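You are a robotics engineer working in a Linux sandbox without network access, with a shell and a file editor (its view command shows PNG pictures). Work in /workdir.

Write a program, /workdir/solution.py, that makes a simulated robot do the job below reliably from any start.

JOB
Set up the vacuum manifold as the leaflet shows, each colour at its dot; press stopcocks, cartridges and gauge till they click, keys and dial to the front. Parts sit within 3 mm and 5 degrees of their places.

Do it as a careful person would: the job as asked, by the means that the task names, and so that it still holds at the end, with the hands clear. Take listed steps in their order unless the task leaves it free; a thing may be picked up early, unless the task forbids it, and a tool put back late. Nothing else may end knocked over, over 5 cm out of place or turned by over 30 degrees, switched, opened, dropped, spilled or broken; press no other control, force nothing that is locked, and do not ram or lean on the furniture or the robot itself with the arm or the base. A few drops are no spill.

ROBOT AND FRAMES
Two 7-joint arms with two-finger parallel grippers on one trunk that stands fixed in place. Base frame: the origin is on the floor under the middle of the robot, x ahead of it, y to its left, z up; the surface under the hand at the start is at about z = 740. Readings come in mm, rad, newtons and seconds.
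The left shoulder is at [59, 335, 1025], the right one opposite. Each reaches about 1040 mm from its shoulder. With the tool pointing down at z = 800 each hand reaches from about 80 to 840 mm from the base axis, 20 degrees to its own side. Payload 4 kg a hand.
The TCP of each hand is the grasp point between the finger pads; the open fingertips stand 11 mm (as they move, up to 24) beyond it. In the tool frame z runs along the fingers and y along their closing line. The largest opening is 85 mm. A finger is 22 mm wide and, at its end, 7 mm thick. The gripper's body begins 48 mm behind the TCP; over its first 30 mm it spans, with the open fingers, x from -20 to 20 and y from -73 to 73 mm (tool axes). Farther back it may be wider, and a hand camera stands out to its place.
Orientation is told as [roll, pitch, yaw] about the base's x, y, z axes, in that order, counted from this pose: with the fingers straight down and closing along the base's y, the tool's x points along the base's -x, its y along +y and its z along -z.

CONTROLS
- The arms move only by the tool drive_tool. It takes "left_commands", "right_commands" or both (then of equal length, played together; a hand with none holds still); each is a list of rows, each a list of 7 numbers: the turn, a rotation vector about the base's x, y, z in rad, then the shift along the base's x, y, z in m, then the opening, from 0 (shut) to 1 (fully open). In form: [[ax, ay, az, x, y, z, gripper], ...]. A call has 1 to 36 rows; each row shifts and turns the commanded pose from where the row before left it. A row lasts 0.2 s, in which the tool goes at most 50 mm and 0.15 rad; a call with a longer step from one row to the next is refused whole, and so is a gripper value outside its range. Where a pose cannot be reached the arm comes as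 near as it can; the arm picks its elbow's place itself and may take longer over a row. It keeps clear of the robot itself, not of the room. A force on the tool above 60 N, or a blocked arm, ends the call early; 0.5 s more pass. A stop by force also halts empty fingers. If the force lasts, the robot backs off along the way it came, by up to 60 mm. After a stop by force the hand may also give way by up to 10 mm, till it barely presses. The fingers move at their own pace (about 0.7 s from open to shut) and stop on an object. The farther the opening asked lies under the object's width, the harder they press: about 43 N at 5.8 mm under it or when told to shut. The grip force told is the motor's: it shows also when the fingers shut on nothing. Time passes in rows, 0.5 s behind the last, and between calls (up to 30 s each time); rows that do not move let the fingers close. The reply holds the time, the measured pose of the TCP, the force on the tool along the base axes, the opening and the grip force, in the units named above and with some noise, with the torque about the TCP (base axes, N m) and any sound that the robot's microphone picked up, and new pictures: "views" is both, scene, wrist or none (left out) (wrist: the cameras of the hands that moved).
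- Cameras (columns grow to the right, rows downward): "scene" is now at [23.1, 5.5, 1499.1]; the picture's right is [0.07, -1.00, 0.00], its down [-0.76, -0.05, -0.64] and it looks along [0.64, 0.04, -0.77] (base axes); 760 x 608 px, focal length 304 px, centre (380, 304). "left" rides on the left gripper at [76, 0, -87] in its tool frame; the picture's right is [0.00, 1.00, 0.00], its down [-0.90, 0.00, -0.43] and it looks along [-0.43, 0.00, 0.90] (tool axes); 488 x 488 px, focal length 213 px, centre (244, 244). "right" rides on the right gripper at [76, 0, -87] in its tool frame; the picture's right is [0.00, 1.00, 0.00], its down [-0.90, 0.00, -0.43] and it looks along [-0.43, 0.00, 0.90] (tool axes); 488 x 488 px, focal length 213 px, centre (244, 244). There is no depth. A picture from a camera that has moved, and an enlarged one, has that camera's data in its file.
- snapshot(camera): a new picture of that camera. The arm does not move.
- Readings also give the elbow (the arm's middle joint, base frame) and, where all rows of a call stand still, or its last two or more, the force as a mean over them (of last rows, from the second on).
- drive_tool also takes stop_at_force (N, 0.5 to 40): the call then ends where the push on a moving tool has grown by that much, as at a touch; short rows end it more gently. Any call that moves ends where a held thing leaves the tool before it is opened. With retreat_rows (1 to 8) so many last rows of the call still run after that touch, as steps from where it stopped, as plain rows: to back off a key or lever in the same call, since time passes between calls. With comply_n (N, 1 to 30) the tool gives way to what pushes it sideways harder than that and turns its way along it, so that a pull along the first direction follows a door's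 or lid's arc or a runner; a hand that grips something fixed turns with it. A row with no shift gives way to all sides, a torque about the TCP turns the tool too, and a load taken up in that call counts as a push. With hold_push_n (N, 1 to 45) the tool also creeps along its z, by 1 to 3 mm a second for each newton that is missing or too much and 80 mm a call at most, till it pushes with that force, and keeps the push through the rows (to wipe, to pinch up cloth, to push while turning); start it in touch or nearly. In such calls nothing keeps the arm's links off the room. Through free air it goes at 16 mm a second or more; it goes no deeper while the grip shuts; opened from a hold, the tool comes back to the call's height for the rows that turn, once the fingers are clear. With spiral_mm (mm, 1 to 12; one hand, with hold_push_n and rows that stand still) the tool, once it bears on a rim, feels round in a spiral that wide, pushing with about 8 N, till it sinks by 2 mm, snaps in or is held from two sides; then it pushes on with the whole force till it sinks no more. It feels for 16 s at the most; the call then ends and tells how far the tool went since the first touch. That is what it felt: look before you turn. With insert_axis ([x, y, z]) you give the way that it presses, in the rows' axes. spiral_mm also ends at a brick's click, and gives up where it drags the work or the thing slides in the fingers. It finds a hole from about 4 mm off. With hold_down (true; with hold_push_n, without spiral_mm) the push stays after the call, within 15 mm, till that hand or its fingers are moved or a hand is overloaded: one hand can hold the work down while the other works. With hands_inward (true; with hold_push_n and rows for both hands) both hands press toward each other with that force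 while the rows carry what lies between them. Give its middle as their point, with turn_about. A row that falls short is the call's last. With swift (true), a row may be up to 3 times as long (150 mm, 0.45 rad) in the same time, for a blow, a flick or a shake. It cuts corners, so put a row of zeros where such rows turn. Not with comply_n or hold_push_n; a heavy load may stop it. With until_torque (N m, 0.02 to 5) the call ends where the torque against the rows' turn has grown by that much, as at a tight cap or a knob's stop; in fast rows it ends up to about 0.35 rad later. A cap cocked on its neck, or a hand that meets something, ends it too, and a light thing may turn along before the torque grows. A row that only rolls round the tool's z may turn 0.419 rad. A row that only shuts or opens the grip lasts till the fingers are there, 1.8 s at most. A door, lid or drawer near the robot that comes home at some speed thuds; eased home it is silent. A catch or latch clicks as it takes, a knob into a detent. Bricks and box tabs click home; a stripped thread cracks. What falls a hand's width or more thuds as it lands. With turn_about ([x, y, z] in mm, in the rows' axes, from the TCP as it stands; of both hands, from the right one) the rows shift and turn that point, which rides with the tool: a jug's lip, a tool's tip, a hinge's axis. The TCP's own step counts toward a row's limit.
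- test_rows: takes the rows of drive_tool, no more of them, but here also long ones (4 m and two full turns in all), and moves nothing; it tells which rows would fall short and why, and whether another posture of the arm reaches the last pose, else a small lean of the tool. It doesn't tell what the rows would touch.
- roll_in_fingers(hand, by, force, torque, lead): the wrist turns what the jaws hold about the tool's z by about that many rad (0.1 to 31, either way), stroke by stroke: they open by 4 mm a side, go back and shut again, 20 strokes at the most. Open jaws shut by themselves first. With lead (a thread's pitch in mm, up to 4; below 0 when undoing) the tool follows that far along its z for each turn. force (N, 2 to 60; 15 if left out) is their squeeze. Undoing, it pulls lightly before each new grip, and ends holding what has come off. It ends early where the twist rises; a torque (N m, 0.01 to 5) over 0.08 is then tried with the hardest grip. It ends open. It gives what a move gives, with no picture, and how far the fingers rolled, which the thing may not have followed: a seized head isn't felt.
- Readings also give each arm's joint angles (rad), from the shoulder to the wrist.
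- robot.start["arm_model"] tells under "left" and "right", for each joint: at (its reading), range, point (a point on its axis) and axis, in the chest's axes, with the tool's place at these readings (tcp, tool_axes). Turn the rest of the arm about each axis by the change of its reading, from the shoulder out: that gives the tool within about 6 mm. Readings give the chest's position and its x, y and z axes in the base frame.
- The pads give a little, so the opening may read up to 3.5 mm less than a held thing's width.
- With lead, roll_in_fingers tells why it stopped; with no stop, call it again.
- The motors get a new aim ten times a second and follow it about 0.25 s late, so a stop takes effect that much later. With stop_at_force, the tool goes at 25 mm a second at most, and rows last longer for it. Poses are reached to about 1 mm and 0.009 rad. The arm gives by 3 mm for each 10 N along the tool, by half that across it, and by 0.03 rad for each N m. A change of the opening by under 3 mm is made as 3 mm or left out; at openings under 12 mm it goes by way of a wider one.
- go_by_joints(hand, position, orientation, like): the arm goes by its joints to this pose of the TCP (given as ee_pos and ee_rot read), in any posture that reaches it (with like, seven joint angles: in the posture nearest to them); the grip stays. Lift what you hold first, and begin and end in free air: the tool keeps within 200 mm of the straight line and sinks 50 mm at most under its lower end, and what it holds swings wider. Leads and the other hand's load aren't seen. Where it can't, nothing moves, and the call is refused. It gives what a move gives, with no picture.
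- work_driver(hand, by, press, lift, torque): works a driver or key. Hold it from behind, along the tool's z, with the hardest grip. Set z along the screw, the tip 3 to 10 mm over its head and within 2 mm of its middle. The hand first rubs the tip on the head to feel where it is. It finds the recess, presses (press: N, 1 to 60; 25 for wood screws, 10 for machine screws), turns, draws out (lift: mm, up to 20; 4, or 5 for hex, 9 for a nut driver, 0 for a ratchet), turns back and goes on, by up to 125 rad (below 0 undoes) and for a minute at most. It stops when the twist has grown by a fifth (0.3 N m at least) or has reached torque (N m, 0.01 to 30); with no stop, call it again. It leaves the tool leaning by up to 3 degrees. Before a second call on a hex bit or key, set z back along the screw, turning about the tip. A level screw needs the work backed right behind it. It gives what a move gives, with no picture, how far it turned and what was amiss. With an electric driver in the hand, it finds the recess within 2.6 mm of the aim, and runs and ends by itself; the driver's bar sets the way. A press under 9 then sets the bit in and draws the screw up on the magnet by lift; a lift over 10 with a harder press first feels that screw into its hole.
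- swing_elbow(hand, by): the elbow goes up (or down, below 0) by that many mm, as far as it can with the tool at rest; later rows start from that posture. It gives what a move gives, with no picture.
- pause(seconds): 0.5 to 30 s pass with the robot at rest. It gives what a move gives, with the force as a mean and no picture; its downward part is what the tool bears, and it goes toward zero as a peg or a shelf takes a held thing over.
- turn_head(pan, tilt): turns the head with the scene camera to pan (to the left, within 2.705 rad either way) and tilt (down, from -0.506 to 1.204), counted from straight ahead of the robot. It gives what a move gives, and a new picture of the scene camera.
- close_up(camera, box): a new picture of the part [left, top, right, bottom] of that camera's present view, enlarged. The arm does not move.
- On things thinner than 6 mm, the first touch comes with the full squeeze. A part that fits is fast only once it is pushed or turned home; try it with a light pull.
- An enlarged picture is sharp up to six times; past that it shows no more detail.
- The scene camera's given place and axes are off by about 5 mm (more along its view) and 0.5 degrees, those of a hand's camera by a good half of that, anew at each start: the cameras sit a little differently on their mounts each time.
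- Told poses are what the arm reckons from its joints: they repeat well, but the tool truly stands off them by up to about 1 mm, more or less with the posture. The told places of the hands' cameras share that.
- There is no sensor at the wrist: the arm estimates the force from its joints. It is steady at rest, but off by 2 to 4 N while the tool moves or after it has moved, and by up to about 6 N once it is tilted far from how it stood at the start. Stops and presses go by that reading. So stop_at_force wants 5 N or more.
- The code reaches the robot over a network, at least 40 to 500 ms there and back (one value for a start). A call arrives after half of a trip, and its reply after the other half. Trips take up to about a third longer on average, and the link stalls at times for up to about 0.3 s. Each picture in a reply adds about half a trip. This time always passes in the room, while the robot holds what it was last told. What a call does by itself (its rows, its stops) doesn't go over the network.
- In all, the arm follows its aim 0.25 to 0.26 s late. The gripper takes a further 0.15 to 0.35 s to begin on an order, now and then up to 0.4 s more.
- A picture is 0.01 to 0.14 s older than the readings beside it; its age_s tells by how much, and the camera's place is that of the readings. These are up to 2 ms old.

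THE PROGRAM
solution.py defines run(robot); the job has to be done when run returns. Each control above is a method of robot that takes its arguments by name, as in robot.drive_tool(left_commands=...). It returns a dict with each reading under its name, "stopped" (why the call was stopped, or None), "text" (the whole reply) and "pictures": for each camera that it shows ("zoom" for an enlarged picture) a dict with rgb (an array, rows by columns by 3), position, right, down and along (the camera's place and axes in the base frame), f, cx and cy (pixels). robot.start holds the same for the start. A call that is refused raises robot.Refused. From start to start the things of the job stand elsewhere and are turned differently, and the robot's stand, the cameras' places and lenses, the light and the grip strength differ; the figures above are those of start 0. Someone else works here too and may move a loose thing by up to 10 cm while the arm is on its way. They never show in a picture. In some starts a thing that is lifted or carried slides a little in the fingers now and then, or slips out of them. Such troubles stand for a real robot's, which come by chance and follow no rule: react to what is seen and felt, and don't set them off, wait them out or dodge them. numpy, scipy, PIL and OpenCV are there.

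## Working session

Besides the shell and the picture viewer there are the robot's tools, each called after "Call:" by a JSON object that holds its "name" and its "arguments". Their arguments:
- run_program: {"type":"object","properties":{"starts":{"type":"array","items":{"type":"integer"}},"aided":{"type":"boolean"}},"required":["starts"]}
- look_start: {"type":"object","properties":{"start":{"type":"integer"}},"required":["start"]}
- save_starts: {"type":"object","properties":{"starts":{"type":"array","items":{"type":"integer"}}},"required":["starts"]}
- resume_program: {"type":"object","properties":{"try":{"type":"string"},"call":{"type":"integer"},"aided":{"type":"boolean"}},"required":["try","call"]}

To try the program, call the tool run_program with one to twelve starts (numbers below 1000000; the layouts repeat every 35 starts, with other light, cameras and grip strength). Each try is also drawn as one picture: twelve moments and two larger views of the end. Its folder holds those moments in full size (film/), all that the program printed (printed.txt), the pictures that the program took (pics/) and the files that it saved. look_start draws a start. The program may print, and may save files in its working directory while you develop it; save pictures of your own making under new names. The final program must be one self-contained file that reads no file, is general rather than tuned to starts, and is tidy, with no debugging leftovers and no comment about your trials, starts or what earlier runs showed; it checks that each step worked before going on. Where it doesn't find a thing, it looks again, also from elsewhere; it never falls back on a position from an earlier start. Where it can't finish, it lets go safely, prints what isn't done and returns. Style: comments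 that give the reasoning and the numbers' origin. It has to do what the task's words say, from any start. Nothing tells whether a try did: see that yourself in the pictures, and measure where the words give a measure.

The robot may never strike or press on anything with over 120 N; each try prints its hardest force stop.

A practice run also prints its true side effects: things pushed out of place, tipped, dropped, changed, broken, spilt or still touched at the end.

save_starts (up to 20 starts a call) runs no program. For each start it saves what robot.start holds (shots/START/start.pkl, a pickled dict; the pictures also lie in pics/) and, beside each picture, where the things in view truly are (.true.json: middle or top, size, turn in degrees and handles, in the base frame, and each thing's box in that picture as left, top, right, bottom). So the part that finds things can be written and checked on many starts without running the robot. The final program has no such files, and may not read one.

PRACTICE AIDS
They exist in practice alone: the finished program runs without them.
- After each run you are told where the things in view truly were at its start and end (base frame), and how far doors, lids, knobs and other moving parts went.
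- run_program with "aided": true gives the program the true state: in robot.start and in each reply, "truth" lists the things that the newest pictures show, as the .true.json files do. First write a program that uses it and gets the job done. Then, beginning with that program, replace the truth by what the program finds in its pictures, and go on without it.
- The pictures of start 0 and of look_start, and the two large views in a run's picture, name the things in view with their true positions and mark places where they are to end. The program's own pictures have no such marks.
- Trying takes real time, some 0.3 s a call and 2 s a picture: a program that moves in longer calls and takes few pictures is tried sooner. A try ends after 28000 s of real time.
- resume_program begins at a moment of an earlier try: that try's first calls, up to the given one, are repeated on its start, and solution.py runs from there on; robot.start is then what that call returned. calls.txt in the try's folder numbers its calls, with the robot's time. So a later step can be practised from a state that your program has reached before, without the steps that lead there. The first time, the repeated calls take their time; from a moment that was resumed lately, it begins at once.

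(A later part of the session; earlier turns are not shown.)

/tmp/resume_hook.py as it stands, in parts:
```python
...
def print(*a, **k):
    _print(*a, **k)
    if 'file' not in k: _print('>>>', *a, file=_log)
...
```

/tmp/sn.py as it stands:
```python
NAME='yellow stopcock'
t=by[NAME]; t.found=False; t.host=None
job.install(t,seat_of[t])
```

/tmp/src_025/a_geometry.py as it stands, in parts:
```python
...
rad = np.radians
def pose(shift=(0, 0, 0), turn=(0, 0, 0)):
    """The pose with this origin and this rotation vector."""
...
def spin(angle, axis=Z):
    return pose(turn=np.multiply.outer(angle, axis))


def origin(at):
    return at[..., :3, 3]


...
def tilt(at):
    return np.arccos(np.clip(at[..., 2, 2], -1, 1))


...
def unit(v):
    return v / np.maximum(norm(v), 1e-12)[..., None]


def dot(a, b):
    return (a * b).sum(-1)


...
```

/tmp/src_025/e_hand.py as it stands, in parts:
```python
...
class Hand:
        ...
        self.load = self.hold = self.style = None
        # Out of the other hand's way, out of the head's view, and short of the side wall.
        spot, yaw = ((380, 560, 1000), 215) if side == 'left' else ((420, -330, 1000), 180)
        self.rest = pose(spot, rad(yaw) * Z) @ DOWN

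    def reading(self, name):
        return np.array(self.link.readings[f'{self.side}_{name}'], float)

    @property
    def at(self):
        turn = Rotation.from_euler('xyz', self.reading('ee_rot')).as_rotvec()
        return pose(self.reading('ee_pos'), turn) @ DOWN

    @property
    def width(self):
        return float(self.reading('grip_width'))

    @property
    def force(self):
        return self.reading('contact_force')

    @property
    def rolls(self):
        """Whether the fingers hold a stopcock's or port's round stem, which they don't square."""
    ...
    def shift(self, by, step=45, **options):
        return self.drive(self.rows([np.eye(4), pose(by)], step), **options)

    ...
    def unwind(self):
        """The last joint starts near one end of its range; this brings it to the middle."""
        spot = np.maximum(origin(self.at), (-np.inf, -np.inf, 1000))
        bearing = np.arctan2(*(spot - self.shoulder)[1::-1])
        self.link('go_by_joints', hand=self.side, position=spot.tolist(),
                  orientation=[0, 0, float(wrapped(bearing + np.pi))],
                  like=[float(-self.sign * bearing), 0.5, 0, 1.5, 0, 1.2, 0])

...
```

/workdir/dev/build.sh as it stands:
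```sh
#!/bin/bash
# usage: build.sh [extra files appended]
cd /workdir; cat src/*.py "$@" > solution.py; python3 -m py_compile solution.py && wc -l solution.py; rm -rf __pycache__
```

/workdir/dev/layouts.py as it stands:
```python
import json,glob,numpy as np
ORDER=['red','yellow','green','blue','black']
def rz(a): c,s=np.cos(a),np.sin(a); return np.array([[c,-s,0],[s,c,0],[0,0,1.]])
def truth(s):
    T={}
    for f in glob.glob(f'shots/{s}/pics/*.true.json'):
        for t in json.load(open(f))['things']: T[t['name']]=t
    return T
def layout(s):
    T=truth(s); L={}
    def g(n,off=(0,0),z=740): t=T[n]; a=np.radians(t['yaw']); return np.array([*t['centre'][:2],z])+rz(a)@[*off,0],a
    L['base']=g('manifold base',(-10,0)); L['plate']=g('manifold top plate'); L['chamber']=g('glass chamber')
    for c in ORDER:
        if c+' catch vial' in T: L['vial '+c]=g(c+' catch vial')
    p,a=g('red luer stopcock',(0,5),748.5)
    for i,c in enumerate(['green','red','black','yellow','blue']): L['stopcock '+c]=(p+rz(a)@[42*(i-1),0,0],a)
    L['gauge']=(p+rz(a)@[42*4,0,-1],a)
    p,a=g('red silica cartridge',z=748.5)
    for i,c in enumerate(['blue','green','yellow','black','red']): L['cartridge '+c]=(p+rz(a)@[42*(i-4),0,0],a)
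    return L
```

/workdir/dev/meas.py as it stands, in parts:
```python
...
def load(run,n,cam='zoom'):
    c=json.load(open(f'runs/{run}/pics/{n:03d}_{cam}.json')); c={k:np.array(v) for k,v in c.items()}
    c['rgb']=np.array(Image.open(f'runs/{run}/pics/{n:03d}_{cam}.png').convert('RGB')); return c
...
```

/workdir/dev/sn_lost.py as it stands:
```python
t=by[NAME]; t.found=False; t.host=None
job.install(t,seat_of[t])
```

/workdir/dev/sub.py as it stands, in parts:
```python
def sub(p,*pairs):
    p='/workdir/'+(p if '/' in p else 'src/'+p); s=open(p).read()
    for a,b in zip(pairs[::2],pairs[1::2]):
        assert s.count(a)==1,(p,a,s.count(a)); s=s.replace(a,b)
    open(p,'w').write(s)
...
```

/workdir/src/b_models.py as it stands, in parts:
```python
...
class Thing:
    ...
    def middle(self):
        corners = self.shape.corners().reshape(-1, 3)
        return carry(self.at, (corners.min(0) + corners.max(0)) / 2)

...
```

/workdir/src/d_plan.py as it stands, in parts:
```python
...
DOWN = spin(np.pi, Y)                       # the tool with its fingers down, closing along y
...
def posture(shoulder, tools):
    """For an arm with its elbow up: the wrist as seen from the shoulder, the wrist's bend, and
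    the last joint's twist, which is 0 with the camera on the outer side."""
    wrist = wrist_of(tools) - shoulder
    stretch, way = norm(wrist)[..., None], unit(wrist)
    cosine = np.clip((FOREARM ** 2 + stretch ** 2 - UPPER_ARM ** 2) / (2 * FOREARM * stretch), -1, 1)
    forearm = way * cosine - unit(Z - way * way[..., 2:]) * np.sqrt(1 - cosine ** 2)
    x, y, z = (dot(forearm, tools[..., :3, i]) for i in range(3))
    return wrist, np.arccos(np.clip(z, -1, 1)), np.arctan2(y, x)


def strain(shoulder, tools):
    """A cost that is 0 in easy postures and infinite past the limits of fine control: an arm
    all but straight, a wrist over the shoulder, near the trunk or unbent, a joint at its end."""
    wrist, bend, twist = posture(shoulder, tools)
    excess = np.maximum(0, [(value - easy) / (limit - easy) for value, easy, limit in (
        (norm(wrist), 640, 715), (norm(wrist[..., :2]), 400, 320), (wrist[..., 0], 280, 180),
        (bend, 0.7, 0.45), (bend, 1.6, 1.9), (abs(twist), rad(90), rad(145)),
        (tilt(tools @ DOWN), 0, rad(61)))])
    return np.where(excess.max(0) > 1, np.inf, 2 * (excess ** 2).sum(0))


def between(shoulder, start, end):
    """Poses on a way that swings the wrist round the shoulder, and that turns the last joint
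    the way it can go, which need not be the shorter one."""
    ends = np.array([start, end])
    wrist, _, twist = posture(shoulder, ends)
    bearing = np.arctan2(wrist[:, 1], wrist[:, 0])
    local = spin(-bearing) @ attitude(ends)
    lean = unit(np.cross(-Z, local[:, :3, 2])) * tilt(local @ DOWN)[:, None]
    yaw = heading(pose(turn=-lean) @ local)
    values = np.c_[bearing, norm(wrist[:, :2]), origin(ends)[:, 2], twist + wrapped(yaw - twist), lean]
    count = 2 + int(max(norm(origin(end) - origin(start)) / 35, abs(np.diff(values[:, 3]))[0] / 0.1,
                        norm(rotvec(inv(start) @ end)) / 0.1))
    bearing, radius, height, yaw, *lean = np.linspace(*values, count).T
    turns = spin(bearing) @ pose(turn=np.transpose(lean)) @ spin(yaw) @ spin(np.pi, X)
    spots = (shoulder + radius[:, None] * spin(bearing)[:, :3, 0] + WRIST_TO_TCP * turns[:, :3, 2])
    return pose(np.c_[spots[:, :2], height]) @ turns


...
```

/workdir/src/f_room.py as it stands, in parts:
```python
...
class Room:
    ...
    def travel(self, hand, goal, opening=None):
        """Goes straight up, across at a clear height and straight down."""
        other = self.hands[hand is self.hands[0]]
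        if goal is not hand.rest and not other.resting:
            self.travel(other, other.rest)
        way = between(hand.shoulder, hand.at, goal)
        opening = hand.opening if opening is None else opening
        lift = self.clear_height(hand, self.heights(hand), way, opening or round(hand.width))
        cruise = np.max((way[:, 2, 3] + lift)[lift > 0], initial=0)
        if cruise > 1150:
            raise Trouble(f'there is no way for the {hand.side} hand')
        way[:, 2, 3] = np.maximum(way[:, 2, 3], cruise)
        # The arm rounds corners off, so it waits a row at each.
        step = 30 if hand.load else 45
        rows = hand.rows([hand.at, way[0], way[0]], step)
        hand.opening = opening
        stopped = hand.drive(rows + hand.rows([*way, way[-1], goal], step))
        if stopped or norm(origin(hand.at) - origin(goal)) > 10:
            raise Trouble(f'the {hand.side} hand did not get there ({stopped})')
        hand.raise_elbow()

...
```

```bash
cd /workdir; grep -v "fit key" runs/031_start0/log.txt | cut -c1-200 | sed -n 90,150p; echo; grep -n "^30[0-9] \|^29[0-9] " runs/022_start0/log.txt | cut -c1-220; sed -n 298,312p runs/031_start0/calls.txt | cut -c1-150; head -3 runs/031_start0/calls.txt
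```

```text
340 t624 l drive 36 [-172.6 -248.4   84.4] at [444.1, -69.5, 915.4] F [0.7, 1.4, 0.1] w 21.1 0.0 q [0.871, 0.515, 0.11, 1.663, -0.112, 0.681, -1.1]
341 t625 l drive 4 [-14.7 -10.5 -34.9] at [429.7, -80.3, 880.3] F [0.5, 0.9, -0.9] w 21.1 0.1
342 snapshot {'camera': 'left'}
== find_fallen yellow stopcock cpu15
   search yellow stopcock 7368 0.04 [394.9 124.5 733. ]
343 t630 l drive 12 [260.3 -49.7   0.2] at [689.7, -129.7, 880.1] F [1.7, 0.9, -0.4] w 21.1 0.1
344 snapshot {'camera': 'left'}
== find_fallen yellow stopcock cpu16
   search yellow stopcock 10150 0.08 [902.  -35.3 733. ]
>>> not found: yellow stopcock
== survey cpu17
345 t637 l drive 29 [-309.7  689.7  119.9] at [380.2, 559.0, 1000.0] F [1.9, 1.2, 0.1] w 21.1 0.0 q [-0.442, 0.251, 0.232, 1.726, -0.061, 1.175, 0.075]
346 close_up {'camera': 'scene', 'box': [95, 140, 285, 292]}
347 close_up {'camera': 'scene', 'box': [285, 140, 475, 292]}
348 close_up {'camera': 'scene', 'box': [475, 140, 665, 292]}
349 close_up {'camera': 'scene', 'box': [95, 292, 285, 444]}
350 close_up {'camera': 'scene', 'box': [285, 292, 475, 444]}
351 close_up {'camera': 'scene', 'box': [475, 292, 665, 444]}
== find_fallen yellow stopcock cpu18
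   search yellow stopcock 19279 0.33 [643.  126.6 852.7]
352 t645 r drive 22 [160.1 396.1 -86.9] at [579.8, 66.3, 913.3] F [-0.9, -0.5, 0.8] w 23.7 0.0 q [0.773, 0.745, 0.25, 1.239, -0.236, 0.922, 1.229]
353 close_up {'camera': 'right', 'box': [210, 117, 372, 279]}
   search yellow stopcock 313 0.39 [621.9  95.5 838. ]
   fit yellow stopcock q0.81 d [-5.3  1.2  0.8] [  0.9  -0.3 -21.4] at [616.6  96.7 838.9] -178.9 | err [ 2.4 -0.6 -0.1] yaw 1 tilt 1/0
   fit yellow stopcock q0.84 d [-0.  -0.1 -0.4] [ 0.1  0.4 -0.7] at [616.6  96.6 838.5] -179.6 | err [ 2.5 -0.6 -0.5] yaw 0 tilt 1/0
   fit yellow stopcock q0.84 d [-0.  -0.2 -0.1] [-0.3  0.1  1. ] at [616.6  96.5 838.4] -179.7 | err [ 2.6 -0.7 -0.6] yaw 0 tilt 1/0
   search yellow stopcock 313 0.41 [637.4  77.9 845.8]
   fit yellow stopcock q0.40 d [-0.5  0.3  4.1] [ 2.3 -8.8 -2.7] at [636.9  78.2 849.9] -137.4 | err [ 11.5 -11.8  -2.8] yaw 43 tilt 65/0
   fit yellow stopcock q0.39 d [-0.5  1.   1. ] [ 1.7 -0.   0.7] at [636.4  79.2 850.9] -136.9 | err [ 10.8 -11.   -1.4] yaw 43 tilt 64/0
   fit yellow stopcock q0.37 d [-1.1  0.5 -3.9] [ 3.4  7.  -0.5] at [635.3  79.7 846.9] -138.4 | err [ 10.3 -10.7  -3.3] yaw 42 tilt 56/0
   search yellow stopcock 313 0.51 [649.6  81.8 852.7]
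   fit yellow stopcock q0.50 d [-2.8  6.5  0.4] [ 3.6 10.4  9.3] at [646.8  88.3 853.1] -103.2 | err [16.6 -9.9 -3.7] yaw 77 tilt 79/0
   fit yellow stopcock q0.56 d [-2.3 -0.6  2.1] [-1.6  2.9 -2.4] at [644.4  87.7 855.2] -105.6 | err [14.3 -9.9 -0.9] yaw 74 tilt 77/0
   fit yellow stopcock q0.56 d [-3.   0.2  4.6] [-6.5  3.6 -0.1] at [641.4  87.9 859.8] -105.5 | err [11.2 -9.7  4.2] yaw 75 tilt 75/0
   search yellow stopcock 313 0.39 [643.9 108.2 862.9]
   fit yellow stopcock q0.32 d [ 0.6 -1.5 -2. ] [11.2  5.1  5.8] at [644.4 106.7 860.9] -84.6 | err [18.   5.8 -5.3] yaw 95 tilt 115/0
   fit yellow stopcock q0.38 d [-0.4 -0.5 -1.4] [-1.6  9.3 -0.9] at [644.  106.2 859.4] -87.3 | err [16.   5.2 -4.6] yaw 93 tilt 106/0
   fit yellow stopcock q0.39 d [-0.  0. -0.] [-4.1  0.4 -1.2] at [644.  106.3 859.4] -88.5 | err [15.9  4.9 -4.6] yaw 91 tilt 105/0
   search yellow stopcock 313 0.34 [632.9 105.  868. ]
   fit yellow stopcock q0.26 d [-4.3 -1.6  4.1] [ 4.2 -5.7  1.9] at [628.6 103.4 872.1] 159.2 | err [14.4 -2.1  0.7] yaw -21 tilt 173/0
   fit yellow stopcock q0.30 d [-0.4 -0.7  2.3] [ 2.2  0.  -3.4] at [628.2 102.7 874.3] 155.8 | err [13.8 -2.1  2.8] yaw -24 tilt 172/0
   fit yellow stopcock q0.31 d [ 0.9 -0.1 -1.3] [-0.5  0.5 -0.8] at [629.1 102.7 873.1] 155.0 | err [14.5 -2.3  1.6] yaw -25 tilt 172/0
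== pick yellow stopcock cpu23
== plan yellow stopcock cpu23
   plan left cost 6.0 width (13.6, 18.5) spot (0, 0, 12) lean 0 direct
354 t654 r drive 22 [-159.8 -396.3   86.7] at [420.5, -329.3, 1000.1] F [-0.9, 0.0, -0.4] w 23.7 0.0 q [0.656, 0.208, 0.796, 1.84, -0.159, 1.161, 0.192]
355 t660 l drive 26 [ 236.4 -457.9  -86. ] at [616.5, 101.4, 914.5] F [1.5, 0.9, 0.4] w 18.2 0.1 q [0.237, 0.827, -0.333, 1.065, 0.251, 1.285, 1.031]
356 snapshot {'camera': 'left'}
   fit yellow stopcock q0.88 d [-1.9 -0.6  0. ] [ 0.   0.  -0.2] at [614.8  95.7 838. ] -179.9 | err [ 0.8 -1.3 -1. ] yaw 0 tilt 0/0
== plan yellow stopcock cpu24
   plan left cost 6.0 width (13.6, 18.5) spot (0, 0, 12) lean 0 direct
357 t662 l drive 5 [-1.7 -5.7 -8. ] at [615.2, 96.0, 906.1] F [0.9, 0.5, -0.3] w 18.2 0.1
358 close_up {'camera': 'left', 'box': [166, 176, 328, 338]}
   fit yellow stopcock q0.80 d [0.1 0.2 0. ] [0.  0.  0.9] at [614.9  95.9 838. ] -179.4 | err [ 0.9 -1.  -1. ] yaw 1 tilt 0/0
359 t663 l drive 1 [-0.3 -0.1  0.4] at [615.1, 95.9, 906.4] F [0.8, 0.2, -0.2] w 18.2 0.0
360 t665 l drive 7 [  0.    0.  -31.9] at [615.0, 96.0, 874.6] F [1.5, -0.1, 1.8] w 18.2 0.1
361 t667 l drive 1 [0. 0. 0.] at [614.9, 96.0, 874.4] F [1.3, -0.5, 2.1] w 13.4 43.0
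362 close_up {'camera': 'left', 'box': [166, 201, 328, 363]}
   fit yellow stopcock q0.85 d [1.1 0.3 0. ] [0.  0.  1.3] at [616.   96.3 838.1] -178.2 | err [ 0.8 -0.7 -1. ] yaw 1 tilt 0/0
363 t668 l drive 3 [ 0.  0. 12.] at [615.1, 95.3, 886.3] F [1.0, -0.3, 0.6] w 13.4 42.9
== plan yellow stopcock cpu24

634:290 t506 r drive 13 [  30.3 -269.6  -89. ] at [494.9, -231.0, 824.2] F [-1.4, 0.6, 1.3] w 31.4 0.1 q [-0.298, 0.667, -0.504, 1.874, 0.082, 0.616, 1.318]
635:291 snapshot {'camera': 'right'}
639:292 t508 r drive 8 [102.4  47.2  -5.6] at [597.6, -183.9, 818.7] F [-0.2, -0.4, 2.2] w 31.4 0.1
640:293 t510 r swing 1 [0 0 0] at [597.3, -183.9, 819.0] F [-0.3, 0.5, 2.5] w 31.4 0.0
641:294 close_up {'camera': 'right', 'box': [161, 183, 323, 345]}
645:295 t511 r drive 1 [-0.5  0.5 -0.4] at [596.8, -184.0, 818.2] F [-0.6, -0.7, 1.8] w 31.4 0.1
646:296 t512 r drive 1 [-0.   0.6  0.4] at [596.5, -182.8, 819.4] F [0.4, 0.0, 1.7] w 31.4 0.0
647:297 t513 r drive 1 [ 0.3 -0.6 -0.8] at [596.5, -183.9, 818.0] F [-0.6, 0.4, 1.1] w 31.4 0.0
648:298 t515 r drive 7 [  0.    0.  -31.3] at [596.9, -184.4, 786.2] F [-1.6, 0.2, 2.3] w 31.4 0.1
649:299 t516 r drive 1 [-0.1  1.   0.5] at [596.9, -182.5, 787.1] F [-0.6, -0.1, 1.4] w 31.4 0.1
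650:300 t516 r drive 1 [-0.1 -0.9 -0.4] at [597.1, -183.7, 787.0] F [-1.0, -0.4, 1.6] w 31.4 0.0
651:301 t518 r drive 1 [0. 0. 0.] at [596.8, -183.6, 786.9] F [-1.3, 0.0, 2.6] w 23.7 42.9
652:302 close_up {'camera': 'right', 'box': [161, 197, 323, 359]}
655:303 t519 r drive 3 [ 0.  0. 12.] at [597.0, -183.4, 799.2] F [-1.3, 0.3, 0.0] w 23.7 43.0
659:304 t522 r drive 24 [ 14.4 285.3 106.1] at [618.7, -90.1, 838.2] F [-1.9, -1.6, 1.6] w 0.0 31.0 q [0.494, 0.826, 0.274, 1.323, -0.389, 0.939, 0.89] stopped in row 10 (right hand): the held thing left the tool; the co
662:305 t526 r drive 15 [-198.7 -239.9  161.8] at [419.9, -330.1, 999.9] F [-0.7, 0.3, 1.2] w 0.0 31.5 q [0.567, 0.192, 0.686, 1.84, -0.134, 1.154, 0.169]
663:306 close_up {'camera': 'scene', 'box': [95, 140, 285, 292]}
664:307 close_up {'camera': 'scene', 'box': [285, 140, 475, 292]}
665:308 close_up {'camera': 'scene', 'box': [475, 140, 665, 292]}
666:309 close_up {'camera': 'scene', 'box': [95, 292, 285, 444]}
298 514.8 s drive_tool
299 515.5 s drive_tool
300 516.3 s drive_tool
301 517.7 s drive_tool
302 517.9 s close_up
303 519.2 s drive_tool
304 524.7 s drive_tool
305 524.8 s snapshot
306 524.9 s snapshot
307 526.0 s pause
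308 530.3 s drive_tool
309 530.3 s close_up
310 530.5 s close_up
311 530.6 s close_up
312 530.7 s close_up
1 8.0 s go_by_joints
2 15.9 s go_by_joints
3 19.7 s drive_tool
```

View /workdir/runs/031_start0/film.png

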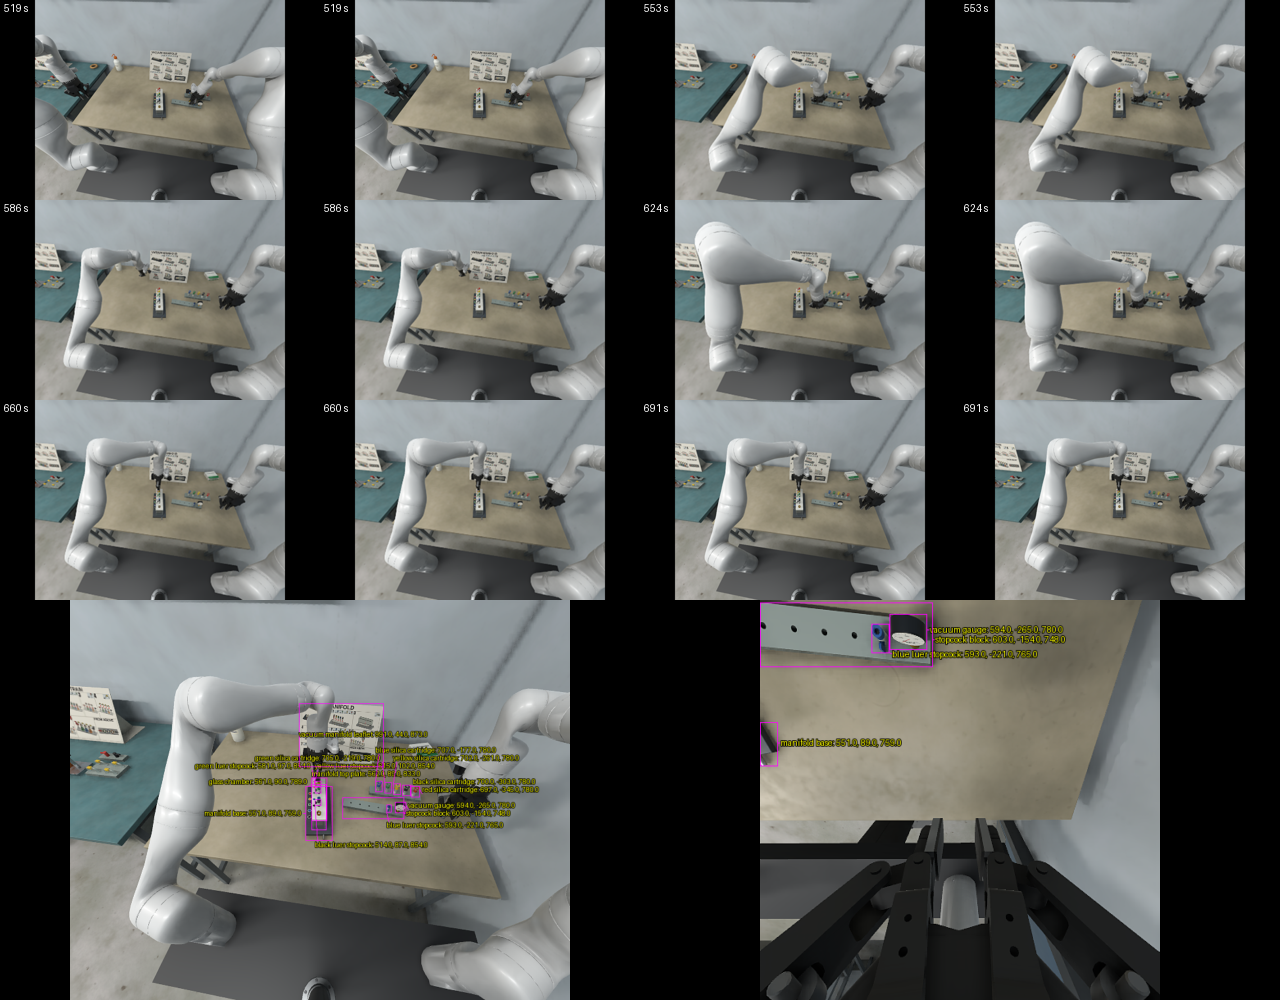

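```bash
cd /workdir; for r in 027_start0 028_start2 029_start9 030_start8; do echo "--- $r"; head -4 runs/$r/log.txt | cut -c1-200; cat runs/$r/printed.txt | head -3; tail -2 runs/$r/calls.txt; done; echo; sed -n 300,308p runs/022_start0/calls.txt; grep -n "STATE=" runs/027_start0/solution.py | cut -c1-50; grep -n "_n\[0\]=" runs/0{27,28,29,30,31}*/solution.py; cat dev/sn_look.py
```

```text
--- 027_start0
305 t528 r drive 15 [-198.6 -239.7  161.7] at [419.8, -330.3, 1000.1] F [-0.4, -0.2, 0.6] w 40.0 0.0 q [0.569, 0.192, 0.688, 1.84, -0.133, 1.154, 0.164]
306 close_up {'camera': 'scene', 'box': [95, 140, 285, 292]}
307 close_up {'camera': 'scene', 'box': [285, 140, 475, 292]}
308 close_up {'camera': 'scene', 'box': [475, 140, 665, 292]}
16 [{'name': 'yellow luer stopcock', 'centre': [586.0, -142.0, 761.0], 'size': [14.0, 24.0, 32.0], 'yaw': -44.0, 'tilt': 90, 'foot_top_z': [751.0, 771.0]}]
319 543.1 s snapshot
320 543.3 s close_up
--- 028_start2
311 t563 r drive 15 [-222.3 -191.6   84.7] at [420.2, -330.0, 1000.0] F [-0.4, 0.1, 1.0] w 40.0 0.0 q [0.243, 0.175, 0.293, 1.827, -0.056, 1.147, 0.066]
312 close_up {'camera': 'scene', 'box': [95, 140, 285, 292]}
313 close_up {'camera': 'scene', 'box': [285, 140, 475, 292]}
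314 close_up {'camera': 'scene', 'box': [475, 140, 665, 292]}
16 [{'name': 'yellow luer stopcock', 'centre': [613.0, -195.0, 750.0], 'size': [14.0, 24.0, 32.0], 'yaw': -31.0, 'tilt': 90, 'foot_top_z': [737.0, 763.0]}]
325 580.3 s snapshot
326 580.6 s close_up
--- 029_start9
628 t1261 l drive 7 [-59.9  73.2  26.3] at [379.3, 559.3, 1000.5] F [0.0, 0.9, 1.1] w 40.0 0.1
629 close_up {'camera': 'scene', 'box': [95, 140, 285, 292]}
630 close_up {'camera': 'scene', 'box': [285, 140, 475, 292]}
631 close_up {'camera': 'scene', 'box': [475, 140, 665, 292]}
16 [{'name': 'red silica cartridge', 'centre': [390.0, 523.0, 749.0], 'size': [21.0, 20.0, 62.0], 'yaw': -16.0, 'tilt': 87, 'foot_top_z': [735.0, 763.0]}]
643 1276.0 s snapshot
644 1276.2 s close_up
--- 030_start8
273 t563 l drive 22 [-66.3 583.  103.5] at [380.1, 559.6, 1001.6] F [-0.5, 0.1, -1.7] w 39.9 0.0 q [-0.379, 0.25, 0.319, 1.728, -0.091, 1.176, 0.119]
274 close_up {'camera': 'scene', 'box': [95, 140, 285, 292]}
275 close_up {'camera': 'scene', 'box': [285, 140, 475, 292]}
276 close_up {'camera': 'scene', 'box': [475, 140, 665, 292]}
16 [{'name': 'red luer stopcock', 'centre': [470.0, 95.0, 745.0], 'size': [14.0, 24.0, 32.0], 'yaw': -111.0, 'tilt': 90, 'foot_top_z': [735.0, 755.0]}]
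287 578.2 s snapshot
288 578.4 s close_up

300 516.3 s drive_tool
301 517.7 s drive_tool
302 517.9 s close_up
303 519.2 s drive_tool
304 521.9 s drive_tool
305 525.5 s drive_tool
306 525.6 s close_up
307 525.7 s close_up
308 525.8 s close_up
1871:STATE={'mounts': {'scene': ([[1.0, 0.0, 0.0, 
runs/027_start0/solution.py:1874:        _n[0]=304
runs/028_start2/solution.py:1874:        _n[0]=310
runs/029_start9/solution.py:1874:        _n[0]=627
runs/030_start8/solution.py:1874:        _n[0]=272
runs/031_start0/solution.py:2051:        _n[0]=304
t=by[NAME]; t.found=False; t.host=None
for h in room.hands: h.opening=40
room.overview()
things = _truth[0].get('things', _truth[0]) if isinstance(_truth[0], dict) else _truth[0]
u=[u for u in things if u['name'].split()[0]==t.colour and u['name'].split()[-1]==t.kind]
print(len(things),u)
if u:
    mark=Thing('mark',rod(25,(0,14),'any'),at=pose(np.array(u[0]['centre'])-7*Z))
    for tw in (-70,70):
        hand=room.look_at(mark,twists=[tw]); room.view(hand); room.view(hand,around(mark))
```

```bash
cd /workdir; sed -n 302,309p runs/027_start0/calls.txt; (echo "NAME='yellow stopcock'"; echo "for h in room.hands: h.opening=40"; cat dev/sn_lost.py) > /tmp/sn.py; python3 dev/mkresume.py 022_start0 304 /tmp/sn.py
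```

```text
302 517.9 s close_up
303 519.2 s drive_tool
304 521.9 s drive_tool
305 522.0 s snapshot
306 522.1 s snapshot
307 523.2 s pause
308 527.5 s drive_tool
309 527.6 s close_up
2073 solution.py
```

Call:
{"name": "resume_program", "arguments": {"try": "027_start0", "call": 307, "aided": true}}

```text
start 0: the program ran to its end; ended at 984 s after 216 calls; force stops 0; side effects: none; picture: runs/032_start0/film.png
truly, at the start (base frame, mm): manifold base middle [551.0, 89.0, 759.0], turned -172.0 degrees; red catch vial middle [768.0, -178.0, 766.0], turned -8.0 degrees; yellow catch vial middle [843.0, 216.0, 766.0], turned -2.0 degrees; green catch vial middle [815.0, -82.0, 766.0], turned -72.0 degrees; blue catch vial middle [746.0, 172.0, 766.0], turned -84.0 degrees; black catch vial middle [768.0, 107.0, 766.0], turned 121.0 degrees; glass chamber middle [534.0, 310.0, 775.0], turned -118.0 degrees; manifold top plate middle [776.0, 379.0, 754.0], turned 77.0 degrees; red luer stopcock middle [602.0, -95.0, 765.0], turned -95.0 degrees; red silica cartridge middle [697.0, -345.0, 780.0], turned -94.0 degrees; yellow luer stopcock middle [595.0, -179.0, 765.0], turned -95.0 degrees; yellow silica cartridge middle [702.0, -261.0, 780.0], turned -94.0 degrees; green luer stopcock middle [606.0, -54.0, 765.0], turned -95.0 degrees; green silica cartridge middle [705.0, -219.0, 780.0], turned -94.0 degrees; blue luer stopcock middle [592.0, -221.0, 765.0], turned -95.0 degrees; blue silica cartridge middle [707.0, -177.0, 780.0], turned -94.0 degrees
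truly, at the end (base frame, mm): manifold base middle [551.0, 89.0, 759.0], turned -172.0 degrees; red catch vial middle [648.0, 103.0, 787.0], turned 15.0 degrees; glass chamber middle [561.0, 90.0, 789.0], turned -172.0 degrees; manifold top plate middle [561.0, 89.0, 833.0], turned -172.0 degrees; red luer stopcock middle [647.0, 107.0, 854.0], turned -171.0 degrees; red silica cartridge middle [697.0, -345.0, 780.0], turned -94.0 degrees; yellow luer stopcock middle [614.0, 102.0, 855.0], turned -180.0 degrees; yellow silica cartridge middle [702.0, -261.0, 780.0], turned -94.0 degrees; green luer stopcock middle [580.0, 97.0, 854.0], turned -171.0 degrees; green silica cartridge middle [705.0, -219.0, 780.0], turned -94.0 degrees; blue luer stopcock middle [593.0, -221.0, 765.0], turned -95.0 degrees; blue silica cartridge middle [707.0, -177.0, 780.0], turned -94.0 degrees; black luer stopcock middle [513.0, 87.0, 854.0], turned -173.0 degrees; black silica cartridge middle [700.0, -303.0, 780.0], turned -94.0 degrees; vacuum gauge middle [594.0, -265.0, 780.0], turned -95.0 degrees; vacuum manifold leaflet middle [991.0, 44.0, 873.0], turned -90.0 degrees
not found: yellow stopcock
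not found: yellow stopcock
the left hand did not get there (None)
the left hand did not get there (None)
the left hand did not get there (None)
the left hand did not get there (None)
the left hand did not get there (None)
the left hand did not get there (None)
the left hand did not get there (None)
the left hand did not get there (None)
the left hand did not get there (None)
the left hand did not get there (None)
the left hand did not get there (None)
the left hand did not get there (None)
Traceback (most recent call last):
  File "solution.py", line 2072, in run
    job.install(t,seat_of[t])
    ~~~~~~~~~~~^^^^^^^^^^^^^^
  File "solution.py", line 2032, in g
    r = f(self, *a, **k)
  File "solution.py", line 1941, in install
    raise Trouble(f'gave up on the {thing.name}')
<run_path>.Trouble: gave up on the yellow stopcock
```

```bash
cd /workdir; sed -n 302,312p runs/032_start0/calls.txt; grep -v "fit key\|search" runs/032_start0/log.txt | cut -c1-210 | head -12; grep -n "did not get there" runs/032_start0/log.txt | head -2; n=$(grep -n "did not get there" runs/032_start0/log.txt | head -1 | cut -d: -f1); sed -n $((n-8)),$((n+14))p runs/032_start0/log.txt | cut -c1-260
```

```text
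302 517.9 s close_up
303 519.2 s drive_tool
304 524.7 s drive_tool
305 524.8 s snapshot
306 524.9 s snapshot
307 526.0 s pause
308 526.1 s snapshot
309 526.2 s snapshot
310 527.3 s pause
311 532.1 s drive_tool
312 532.2 s close_up
== install yellow stopcock cpu1
== survey cpu1
305 t532 r drive 18 [-191.3 -431.9   94.9] at [420.0, -330.3, 999.4] F [-0.2, 1.4, -0.7] w 40.3 0.1 q [0.637, 0.202, 0.777, 1.841, -0.157, 1.157, 0.192]
306 close_up {'camera': 'scene', 'box': [95, 140, 285, 292]}
307 close_up {'camera': 'scene', 'box': [285, 140, 475, 292]}
308 close_up {'camera': 'scene', 'box': [475, 140, 665, 292]}
309 close_up {'camera': 'scene', 'box': [95, 292, 285, 444]}
310 close_up {'camera': 'scene', 'box': [285, 292, 475, 444]}
311 close_up {'camera': 'scene', 'box': [475, 292, 665, 444]}
== find_fallen yellow stopcock cpu2
312 t541 l drive 20 [ 320.7 -419.2 -182.3] at [701.1, 140.3, 817.3] F [0.7, 1.1, 0.2] w 40.3 0.0 q [0.36, 1.079, 0.215, 0.815, -0.195, 1.267, -0.951]
313 close_up {'camera': 'left', 'box': [165, 165, 327, 327]}
193:>>> the left hand did not get there (None)
214:>>> the left hand did not get there (None)
389 t745 l swing 1 [0 0 0] at [687.2, 189.4, 871.5] F [1.7, 1.1, 2.1] w 40.3 0.0
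390 close_up {'camera': 'left', 'box': [218, 130, 380, 292]}
   search yellow stopcock 349 0.07 [657.9 151.3 747. ]
   search yellow stopcock 349 0.13 [672.9 173.  756.5]
   search yellow stopcock 349 0.16 [662.9 156.3 760.7]
   search yellow stopcock 349 0.10 [667.  165.7 780.9]
   search yellow stopcock 349 0.05 [681.9 158.3 786. ]
391 t749 l drive 22 [ 49.7 -50.1 -40.8] at [699.5, 178.8, 861.3] F [0.5, 1.6, 1.4] w 40.3 0.0 q [-0.147, 1.424, -1.751, 0.939, -1.55, -1.745, 3.056]
>>> the left hand did not get there (None)
== survey cpu36
392 t753 l drive 19 [-319.5  381.2  138.7] at [380.0, 559.7, 999.6] F [1.2, 0.4, 0.2] w 40.3 0.0 q [-1.436, 0.997, -1.829, 1.698, -2.178, -1.717, 2.155]
393 t755 l swing 1 [0 0 0] at [380.4, 559.7, 999.7] F [0.4, 0.0, 1.1] w 40.3 0.1
394 close_up {'camera': 'scene', 'box': [95, 140, 285, 292]}
395 close_up {'camera': 'scene', 'box': [285, 140, 475, 292]}
396 close_up {'camera': 'scene', 'box': [475, 140, 665, 292]}
397 close_up {'camera': 'scene', 'box': [95, 292, 285, 444]}
398 close_up {'camera': 'scene', 'box': [285, 292, 475, 444]}
399 close_up {'camera': 'scene', 'box': [475, 292, 665, 444]}
== find_fallen yellow stopcock cpu37
   search yellow stopcock 19279 0.37 [695.  155.4 756.7]
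400 t763 l drive 20 [ 319.5 -419.4 -183. ] at [699.8, 139.7, 817.3] F [-0.2, -0.7, -0.9] w 40.3 0.1 q [0.054, 1.18, -0.771, 0.803, -2.423, -1.358, 1.791]
401 t766 l swing 1 [0 0 0] at [699.8, 140.1, 817.2] F [-0.2, 1.1, -0.2] w 40.3 0.0
402 close_up {'camera': 'left', 'box': [164, 165, 326, 327]}
```

```bash
cd /workdir; grep -E "^[0-9]+ t[0-9]+ l " runs/032_start0/log.txt | sed -n 14,42p | cut -c1-200; python3 - <<'E'
import pickle
s=pickle.load(open('/workdir/shots/0/start.pkl','rb'))
for j in s['arm_model']['left']['joints'] if 'joints' in s['arm_model']['left'] else s['arm_model']['left']: print(j)
E
```

```text
336 t620 l drive 4 [-14.3 -10.7 -35.2] at [430.6, -80.4, 880.6] F [1.7, 0.2, 1.3] w 40.3 0.1
338 t624 l drive 12 [259.4 -49.6  -0.1] at [690.0, -129.3, 880.9] F [1.5, -1.4, 1.2] w 40.3 0.1
340 t631 l drive 29 [-310.   689.3  119.1] at [379.3, 559.5, 999.7] F [1.8, -1.1, -0.7] w 40.3 0.1 q [-0.492, 0.244, 0.168, 1.733, -0.042, 1.162, 0.059]
347 t640 l drive 24 [ 279.8 -372.2 -183. ] at [659.0, 187.5, 816.1] F [-1.0, 0.7, 0.9] w 40.3 0.1 q [0.059, 0.815, -0.288, 1.489, 0.344, 0.623, 0.846]
349 t644 l drive 12 [50.1 -0.2  0.6] at [709.9, 188.2, 817.9] F [1.1, 2.4, 0.0] w 40.3 0.1
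350 t645 l swing 1 [0 0 0] at [709.4, 187.3, 817.9] F [1.0, 2.3, 0.8] w 40.3 0.1
352 t655 l drive 36 [-162.4 -267.6   22.6] at [546.9, -79.8, 840.0] F [0.8, 1.8, 1.3] w 40.3 0.2 q [0.862, 0.803, 0.314, 1.401, -0.379, 0.731, -0.696]
354 t661 l drive 25 [-55.9  64.5 -31. ] at [491.0, -15.4, 808.6] F [1.6, 2.0, 0.4] w 40.3 0.1 q [0.602, 1.011, -0.162, 1.044, 0.129, 1.361, 0.972]
356 t670 l drive 33 [-50.    0.1   0.4] at [441.2, -15.1, 809.0] F [0.6, -0.1, 0.7] w 40.3 0.0 q [1.054, 0.792, 0.536, 1.593, -0.482, 0.894, -1.405]
357 t671 l swing 1 [0 0 0] at [441.5, -15.2, 809.3] F [0.5, 0.8, 0.4] w 40.3 0.1
359 t678 l drive 24 [ 88.5 435.2  71.2] at [529.1, 420.4, 880.2] F [0.8, 1.7, -0.7] w 40.3 0.0 q [-0.187, 0.742, 0.01, 1.347, -0.007, 1.312, -0.003]
361 t682 l drive 15 [110.9  -0.4   0.3] at [640.4, 419.5, 880.1] F [0.4, 1.4, 0.9] w 40.3 0.1 q [-0.017, 0.644, 0.234, 1.557, -0.246, 0.705, -0.815]
363 t686 l drive 11 [  -0.4 -219.5    0.4] at [640.3, 199.8, 880.8] F [1.8, 3.0, 2.0] w 40.3 0.2
365 t691 l drive 17 [-110.3    0.2   -0.3] at [530.3, 200.1, 880.9] F [3.0, 1.0, -2.5] w 40.3 0.0 q [0.222, 0.768, -0.117, 1.3, 0.103, 1.339, 0.059]
367 t694 l drive 7 [ 86.8  29.2 -50.2] at [616.4, 229.8, 830.8] F [1.0, 1.8, 0.7] w 40.3 0.1
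369 t703 l drive 36 [  8.3 -40.1   9. ] at [624.6, 188.5, 839.8] F [-0.2, -0.8, 1.8] w 40.3 0.1 q [0.005, 0.653, -0.284, 1.953, -1.274, -0.089, -1.885]
370 t706 l drive 14 [ -7.7 -10.5  -9.1] at [617.1, 178.3, 830.7] F [-0.2, 0.6, -0.5] w 40.3 0.0 q [-0.546, 1.232, -1.283, 2.129, -0.841, -0.988, -2.991]
371 t707 l swing 1 [0 0 0] at [617.1, 178.3, 830.7] F [0.0, 1.3, 0.2] w 40.3 0.1
373 t716 l drive 36 [-172.4 -247.8   84.9] at [444.1, -69.7, 915.4] F [-0.2, 0.3, 1.6] w 40.3 0.1 q [0.086, 1.056, -1.496, 1.641, -1.859, -1.271, 1.026]
374 t718 l drive 4 [-14.7 -10.5 -35.1] at [429.2, -80.1, 881.0] F [0.2, 0.7, 0.8] w 40.3 0.1
375 t720 l swing 1 [0 0 0] at [429.5, -80.0, 881.1] F [1.6, 1.6, -0.2] w 40.3 0.1
377 t725 l drive 12 [260.5 -50.   -0.6] at [690.4, -129.6, 879.8] F [-0.1, 0.2, 1.7] w 40.3 0.1
378 t726 l swing 1 [0 0 0] at [690.1, -129.8, 879.7] F [1.2, 0.6, 1.3] w 40.3 0.0
380 t734 l drive 29 [-310.1  689.8  120.3] at [379.9, 559.8, 1000.5] F [1.4, 0.3, 1.6] w 40.3 0.0 q [-1.447, 0.538, -1.262, 1.696, -2.609, -1.306, 2.611]
381 t736 l swing 1 [0 0 0] at [380.3, 559.5, 1000.4] F [2.1, 1.1, 0.6] w 40.3 0.1
388 t743 l drive 19 [ 306.6 -370.2 -129.7] at [687.2, 189.9, 870.9] F [2.0, 1.0, 0.6] w 40.3 0.1 q [-0.091, 1.115, -0.962, 0.892, -2.307, -1.447, 2.834]
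389 t745 l swing 1 [0 0 0] at [687.2, 189.4, 871.5] F [1.7, 1.1, 2.1] w 40.3 0.0
391 t749 l drive 22 [ 49.7 -50.1 -40.8] at [699.5, 178.8, 861.3] F [0.5, 1.6, 1.4] w 40.3 0.0 q [-0.147, 1.424, -1.751, 0.939, -1.55, -1.745, 3.056]
392 t753 l drive 19 [-319.5  381.2  138.7] at [380.0, 559.7, 999.6] F [1.2, 0.4, 0.2] w 40.3 0.0 q [-1.436, 0.997, -1.829, 1.698, -2.178, -1.717, 2.155]
at
range
point
axis
slides
tcp
tool_axes
```

```bash
cd /workdir; python3 - <<'E'
import re,glob,numpy as np
Q=[]
for f in glob.glob('runs/02[2-5]*/log.txt'):
    for m in re.finditer(r" q \[([^\]]+)\]",open(f).read()):
        Q.append([float(x) for x in m[1].split(',')])
Q=np.array(Q); print(len(Q))
for p in (0,0.5,2,10,50,90,98,99.5,100): print(p,np.percentile(Q,p,axis=0).round(2))
print(np.sort(abs(Q[:,4]))[-40:])
E
cat dev/tplan.py; cat dev/lib.py
```

```text
710
0 [-0.72  0.17 -1.11  0.59 -1.07 -0.6  -2.24]
0.5 [-0.48  0.17 -0.63  0.71 -1.03  0.52 -2.02]
2 [-0.46  0.17 -0.54  0.81 -0.94  0.62 -1.82]
10 [-0.23  0.25 -0.34  0.94 -0.43  0.72 -1.19]
50 [ 0.31  0.77  0.04  1.35 -0.04  1.13  0.04]
90 [0.78 0.99 0.37 1.82 0.39 1.45 1.23]
98 [1.01 1.08 0.5  1.89 0.8  1.69 1.82]
99.5 [1.1  1.18 0.73 1.95 0.97 1.81 2.04]
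100 [1.29 1.23 0.94 2.2  1.22 1.94 2.33]
[0.794 0.798 0.799 0.803 0.806 0.817 0.82  0.829 0.833 0.834 0.836 0.864
 0.866 0.869 0.869 0.876 0.878 0.881 0.909 0.92  0.944 0.949 0.949 0.962
 0.962 0.974 0.976 0.976 0.979 0.995 1.    1.021 1.021 1.037 1.047 1.058
 1.066 1.086 1.161 1.223]
from lib import *
from layouts import layout
import time,pickle
class Rb: Refused=Exception; start=pickle.load(open('/workdir/shots/0/start.pkl','rb'))
def world(s):
    job=Job(Rb); room=job.room; L=layout(s); by={t.name:t for t in room.things}
    for k,(p,a) in L.items():
        t=by[' '.join(k.split()[::-1])]; t.at=pose(p,a*Z); t.found=True
    by['gauge'].at=by['gauge'].at@pose((2,0,0))
    room.racks[0].at=by['green stopcock'].at@pose((100.2,0,-8.5)); room.racks[1].at=by['yellow cartridge'].at@pose((0,0,-8.5))
    for r in room.racks: r.found=True
    for t in room.things:
        if t.kind in PUSH_FITS: t.host=room.racks[t.kind=='cartridge']; t.home=Seat(t.host,inv(t.host.at)@t.at,24)
    room.leaflet.at=pose((max(p[0] for k,(p,a) in L.items() if abs(p[1])<200)+45,50,740),-np.pi/2*Z); room.leaflet.found=True
    return job
def play(job,upto=None):
    room=job.room; out=[]
    for step in job.steps:
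        t1=time.time(); seq=job.sequence({t:s for t,s in step.items() if t.found})
        if len(seq)>1: out.append(f'[{time.time()-t1:.0f}s '+''.join('rygbk'[COLOURS.index(t.colour)] for t in seq)+']')
        for t in seq:
            if t.kind==upto: return out
            for k in range(4):
                try: p,seat=job.plan(t,step[t])
                except Trouble: out.append(t.name+' NONE'); t.at,t.host=step[t].at,step[t].host; break
                out.append(f'{t.kind[:2] if t.kind in ("chamber",) else t.kind[0]}{p.hand.side[0].upper()}{p.cost:.0f}/{np.degrees(tilt(p.grasp@DOWN)):.0f}'+('' if p.grip is GRIPS[t.kind][0] else '*' if p.grip.firm else '!')+('' if seat is step[t] else '>'))
                t.at,t.host=(seat.poses[p.goal] if seat is step[t] else seat.at),seat.host
                if t.kind=='chamber' and seat.host: t.at=seat.at
                if seat is step[t]: break
            job.done.append(t)
    return out
if __name__=='__main__':
  for s in map(int,sys.argv[1:]):
    t0=time.time(); print(s,' '.join(play(world(s))),f'{time.time()-t0:.0f}s',flush=True)
import sys,glob
sys.path.insert(0,'/workdir/dev')
for f in sorted(glob.glob('/workdir/src/*.py')): exec(compile(open(f).read(),f,'exec'))
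from PIL import Image
np.set_printoptions(precision=2,suppress=True,linewidth=200)
def toolpose(r,h): return pose(r[h+'_ee_pos'],Rotation.from_euler('xyz',r[h+'_ee_rot']).as_rotvec())@spin(np.pi,Y)
def handshape(r,h): w=r[h+'_grip_width']; return (fingers_shape(w)+wrist_shape(w)).moved(toolpose(r,h))
LAB=RGB.copy(); LAB[PAINT['glass']]=(0,255,255); LAB[PAINT['grey']]=(150,150,200); LAB[PAINT['any']]=(255,0,255); LAB[PAINT['white']]=255; LAB[PAINT['black']]=0
def drawn(view,things,scale=1,others=None):
    im=cv2.resize(np.clip(view.rgb,0,255).astype(np.uint8),None,fx=scale,fy=scale,interpolation=cv2.INTER_CUBIC)
    for t in things:
        if not t.known: continue
        rest=union([view.blind]+[u.placed for u in things if u is not t and u.known])
        P=carry(t.at,edges(view,t,rest,3).points)
        for p in view.pixel(P): cv2.circle(im,tuple(np.round((p+.5)*scale-.5).astype(int)),1,(255,0,255),-1)
    return im
def sheet(ims,cols,out='/tmp/m.png'):
    h=max(i.shape[0] for i in ims); w=max(i.shape[1] for i in ims); M=np.zeros((h*-(-len(ims)//cols),w*cols,3),np.uint8)
    for k,i in enumerate(ims): M[k//cols*h:k//cols*h+i.shape[0],k%cols*w:k%cols*w+i.shape[1]]=i
    Image.fromarray(M).save(out)
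def saved(run,n):
    "the view and the room as they were at call n of a run"
    import pickle
    d=pickle.load(open(glob.glob(f'/workdir/runs/{run}*/ov/{n:03d}.pkl')[0],'rb'))
    class Rb: Refused=Exception; start=pickle.load(open('/workdir/shots/0/start.pkl','rb'))
    room=Room(Link(Rb)); cam=Camera(3,.3); cam.mount,cam.gain=d['mount'],d['gain']
    for t,(at,h) in zip(room.things,d['things']): t.found=at is not None and at[2,3]>0; t.at=np.eye(4) if at is None else at; t.host=None if h is None else room.things[h]
    room.tools=d['tools']; room.by={t.name:t for t in room.things}
    return View(dict(d['picture'],rgb=cv2.imdecode(d['picture']['rgb'],1)),cam,Shape(*d['blind'])).balance(room.solids()),room
```

```bash
cd /workdir; cat > /tmp/e.py <<'E'
exec(open('/workdir/dev/sub.py').read())
sub('src/d_plan.py','''    """For an arm with its elbow up: the wrist as seen from the shoulder, the wrist's bend, and
    the last joint's twist, which is 0 with the camera on the outer side."""''',
'''    """For an arm with its elbow up: the wrist as seen from the shoulder, and the last three
    joints' roll (0 with the hand bent downward), bend and twist (0 with the camera outward)."""''',
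'''    forearm = way * cosine - unit(Z - way * way[..., 2:]) * np.sqrt(1 - cosine ** 2)
    x, y, z = (dot(forearm, tools[..., :3, i]) for i in range(3))
    return wrist, np.arccos(np.clip(z, -1, 1)), np.arctan2(y, x)
''','''    forearm = way * cosine - unit(Z - way * way[..., 2:]) * np.sqrt(1 - cosine ** 2)
    x, y, z = (dot(forearm, tools[..., :3, i]) for i in range(3))
    aside, fingers = unit(np.cross(Z, way)), tools[..., :3, 2]
    roll = np.arctan2(dot(fingers, aside), dot(fingers, np.cross(aside, forearm)))
    return wrist, roll, np.arccos(np.clip(z, -1, 1)), np.arctan2(y, x)
''',
'''    all but straight, a wrist over the shoulder, near the trunk or unbent, a joint at its end."""
    wrist, bend, twist = posture(shoulder, tools)''','''    all but straight, a wrist over the shoulder, near the trunk or about to flip over, a joint at
    its end."""
    wrist, roll, bend, twist = posture(shoulder, tools)''',
'''        (bend, 0.7, 0.45), (bend, 1.6, 1.9), (abs(twist), rad(90), rad(145)),
        (tilt(tools @ DOWN), 0, rad(61)))])''','''        (abs(roll), 1.1, 1.5), (bend, 0.7, 0.45), (bend, 1.6, 1.9), (abs(twist), rad(90), rad(145)),
        (tilt(tools @ DOWN), 0, rad(61)))])''',
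'''    wrist, _, twist = posture(shoulder, ends)''','''    wrist, _, _, twist = posture(shoulder, ends)''')
sub('src/e_hand.py','''    @property
    def shape(self):''','''    @property
    def flipped(self):
        """Whether the wrist has gone over to its mirrored posture, which the planning doesn't know."""
        roll, bend = self.reading('joint angles')[4:6]
        return bend < 0 or abs(roll) > 2

    @property
    def shape(self):''',
'''        """The last joint starts near one end of its range; this brings it to the middle."""
        spot = np.maximum(origin(self.at), (-np.inf, -np.inf, 1000))
        bearing = np.arctan2(*(spot - self.shoulder)[1::-1])
''','''        """Brings the wrist's joints to the middle of their ranges, high over the table."""
        self.shift(max(1000 - self.at[2, 3], 0) * Z)
        bearing = np.arctan2(*(origin(self.at) - self.shoulder)[1::-1])
        spot = self.shoulder + spin(bearing)[:3, :3] @ (480, 0, -25)
''')
sub('src/f_room.py','''        way = between(hand.shoulder, hand.at, goal)
''','''        if hand.flipped:
            hand.unwind()
        way = between(hand.shoulder, hand.at, goal)
''')
E
python3 /tmp/e.py; cat > /tmp/t.py <<'E'
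import sys; sys.path.insert(0,'/workdir/dev')
from lib import *
sh=np.array([59,335,1025.])
for lean in (-60,-30,0,30):
    t=pose((600,335,850))@spin(rad(lean),Y)@spin(np.pi)@DOWN
    print(lean,[np.round(v,2) for v in posture(sh,t)],strain(sh,t))
t=pose((600,335,850))@spin(rad(30),X)@spin(np.pi)@DOWN; print([np.round(v,2) for v in posture(sh,t)])
E
python3 /tmp/t.py; python3 dev/tplan.py 0 1 2
```

```text
-60 [array([272.53,   0.  , -20.  ]), np.float64(3.14), np.float64(1.14), np.float64(3.14)] inf
-30 [array([386.  ,   0.  ,  93.47]), np.float64(0.0), np.float64(0.04), np.float64(-0.0)] inf
0 [array([541.,   0., 135.]), np.float64(0.0), np.float64(0.97), np.float64(-0.0)] 0.0
30 [array([696.  ,   0.  ,  93.47]), np.float64(0.0), np.float64(1.88), np.float64(-0.0)] 3.596617919582016
[array([ 541.  , -155.  ,   93.47]), np.float64(0.56), np.float64(1.15), np.float64(0.57)]
0 [8s grykb] vR2/38 vR1/15 vL4/23 vL1/30 vL1/8 chL0/0 pL2/15 [6s rgykb] sL1/8 sL0/8 sL5/30 sR1/0 sR8/0!> sL3/8 gR0/8 [16s rygbk] cR1/30 cR5/0!> cR1/30 cR2/30 cR1/30 cR12/0! 34s
1 [9s rykbg] vL0/15 vL2/30 vL0/0 vR0/0 vL0/7 chL0/0 pL2/8 [7s rgykb] sR1/0 sR0/0 sR5/0 sR1/0 sR10/38!> sL3/0 gR1/23 [16s rkybg] cR1/30 cR2/30 cR1/30 cR3/30 cR11/0! 36s
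2 [8s rygkb] vR2/30 vL0/8 vL1/8 vL2/38 vL1/30 chL0/8 pL1/15 [7s rgykb] sL1/23 sL0/8 sL5/30 sL1/30 sR9/0!> sR4/8 gR0/15 [15s rkygb] cR1/30 cR3/30 cR1/30 cR2/30 cR12/23! 33s
```

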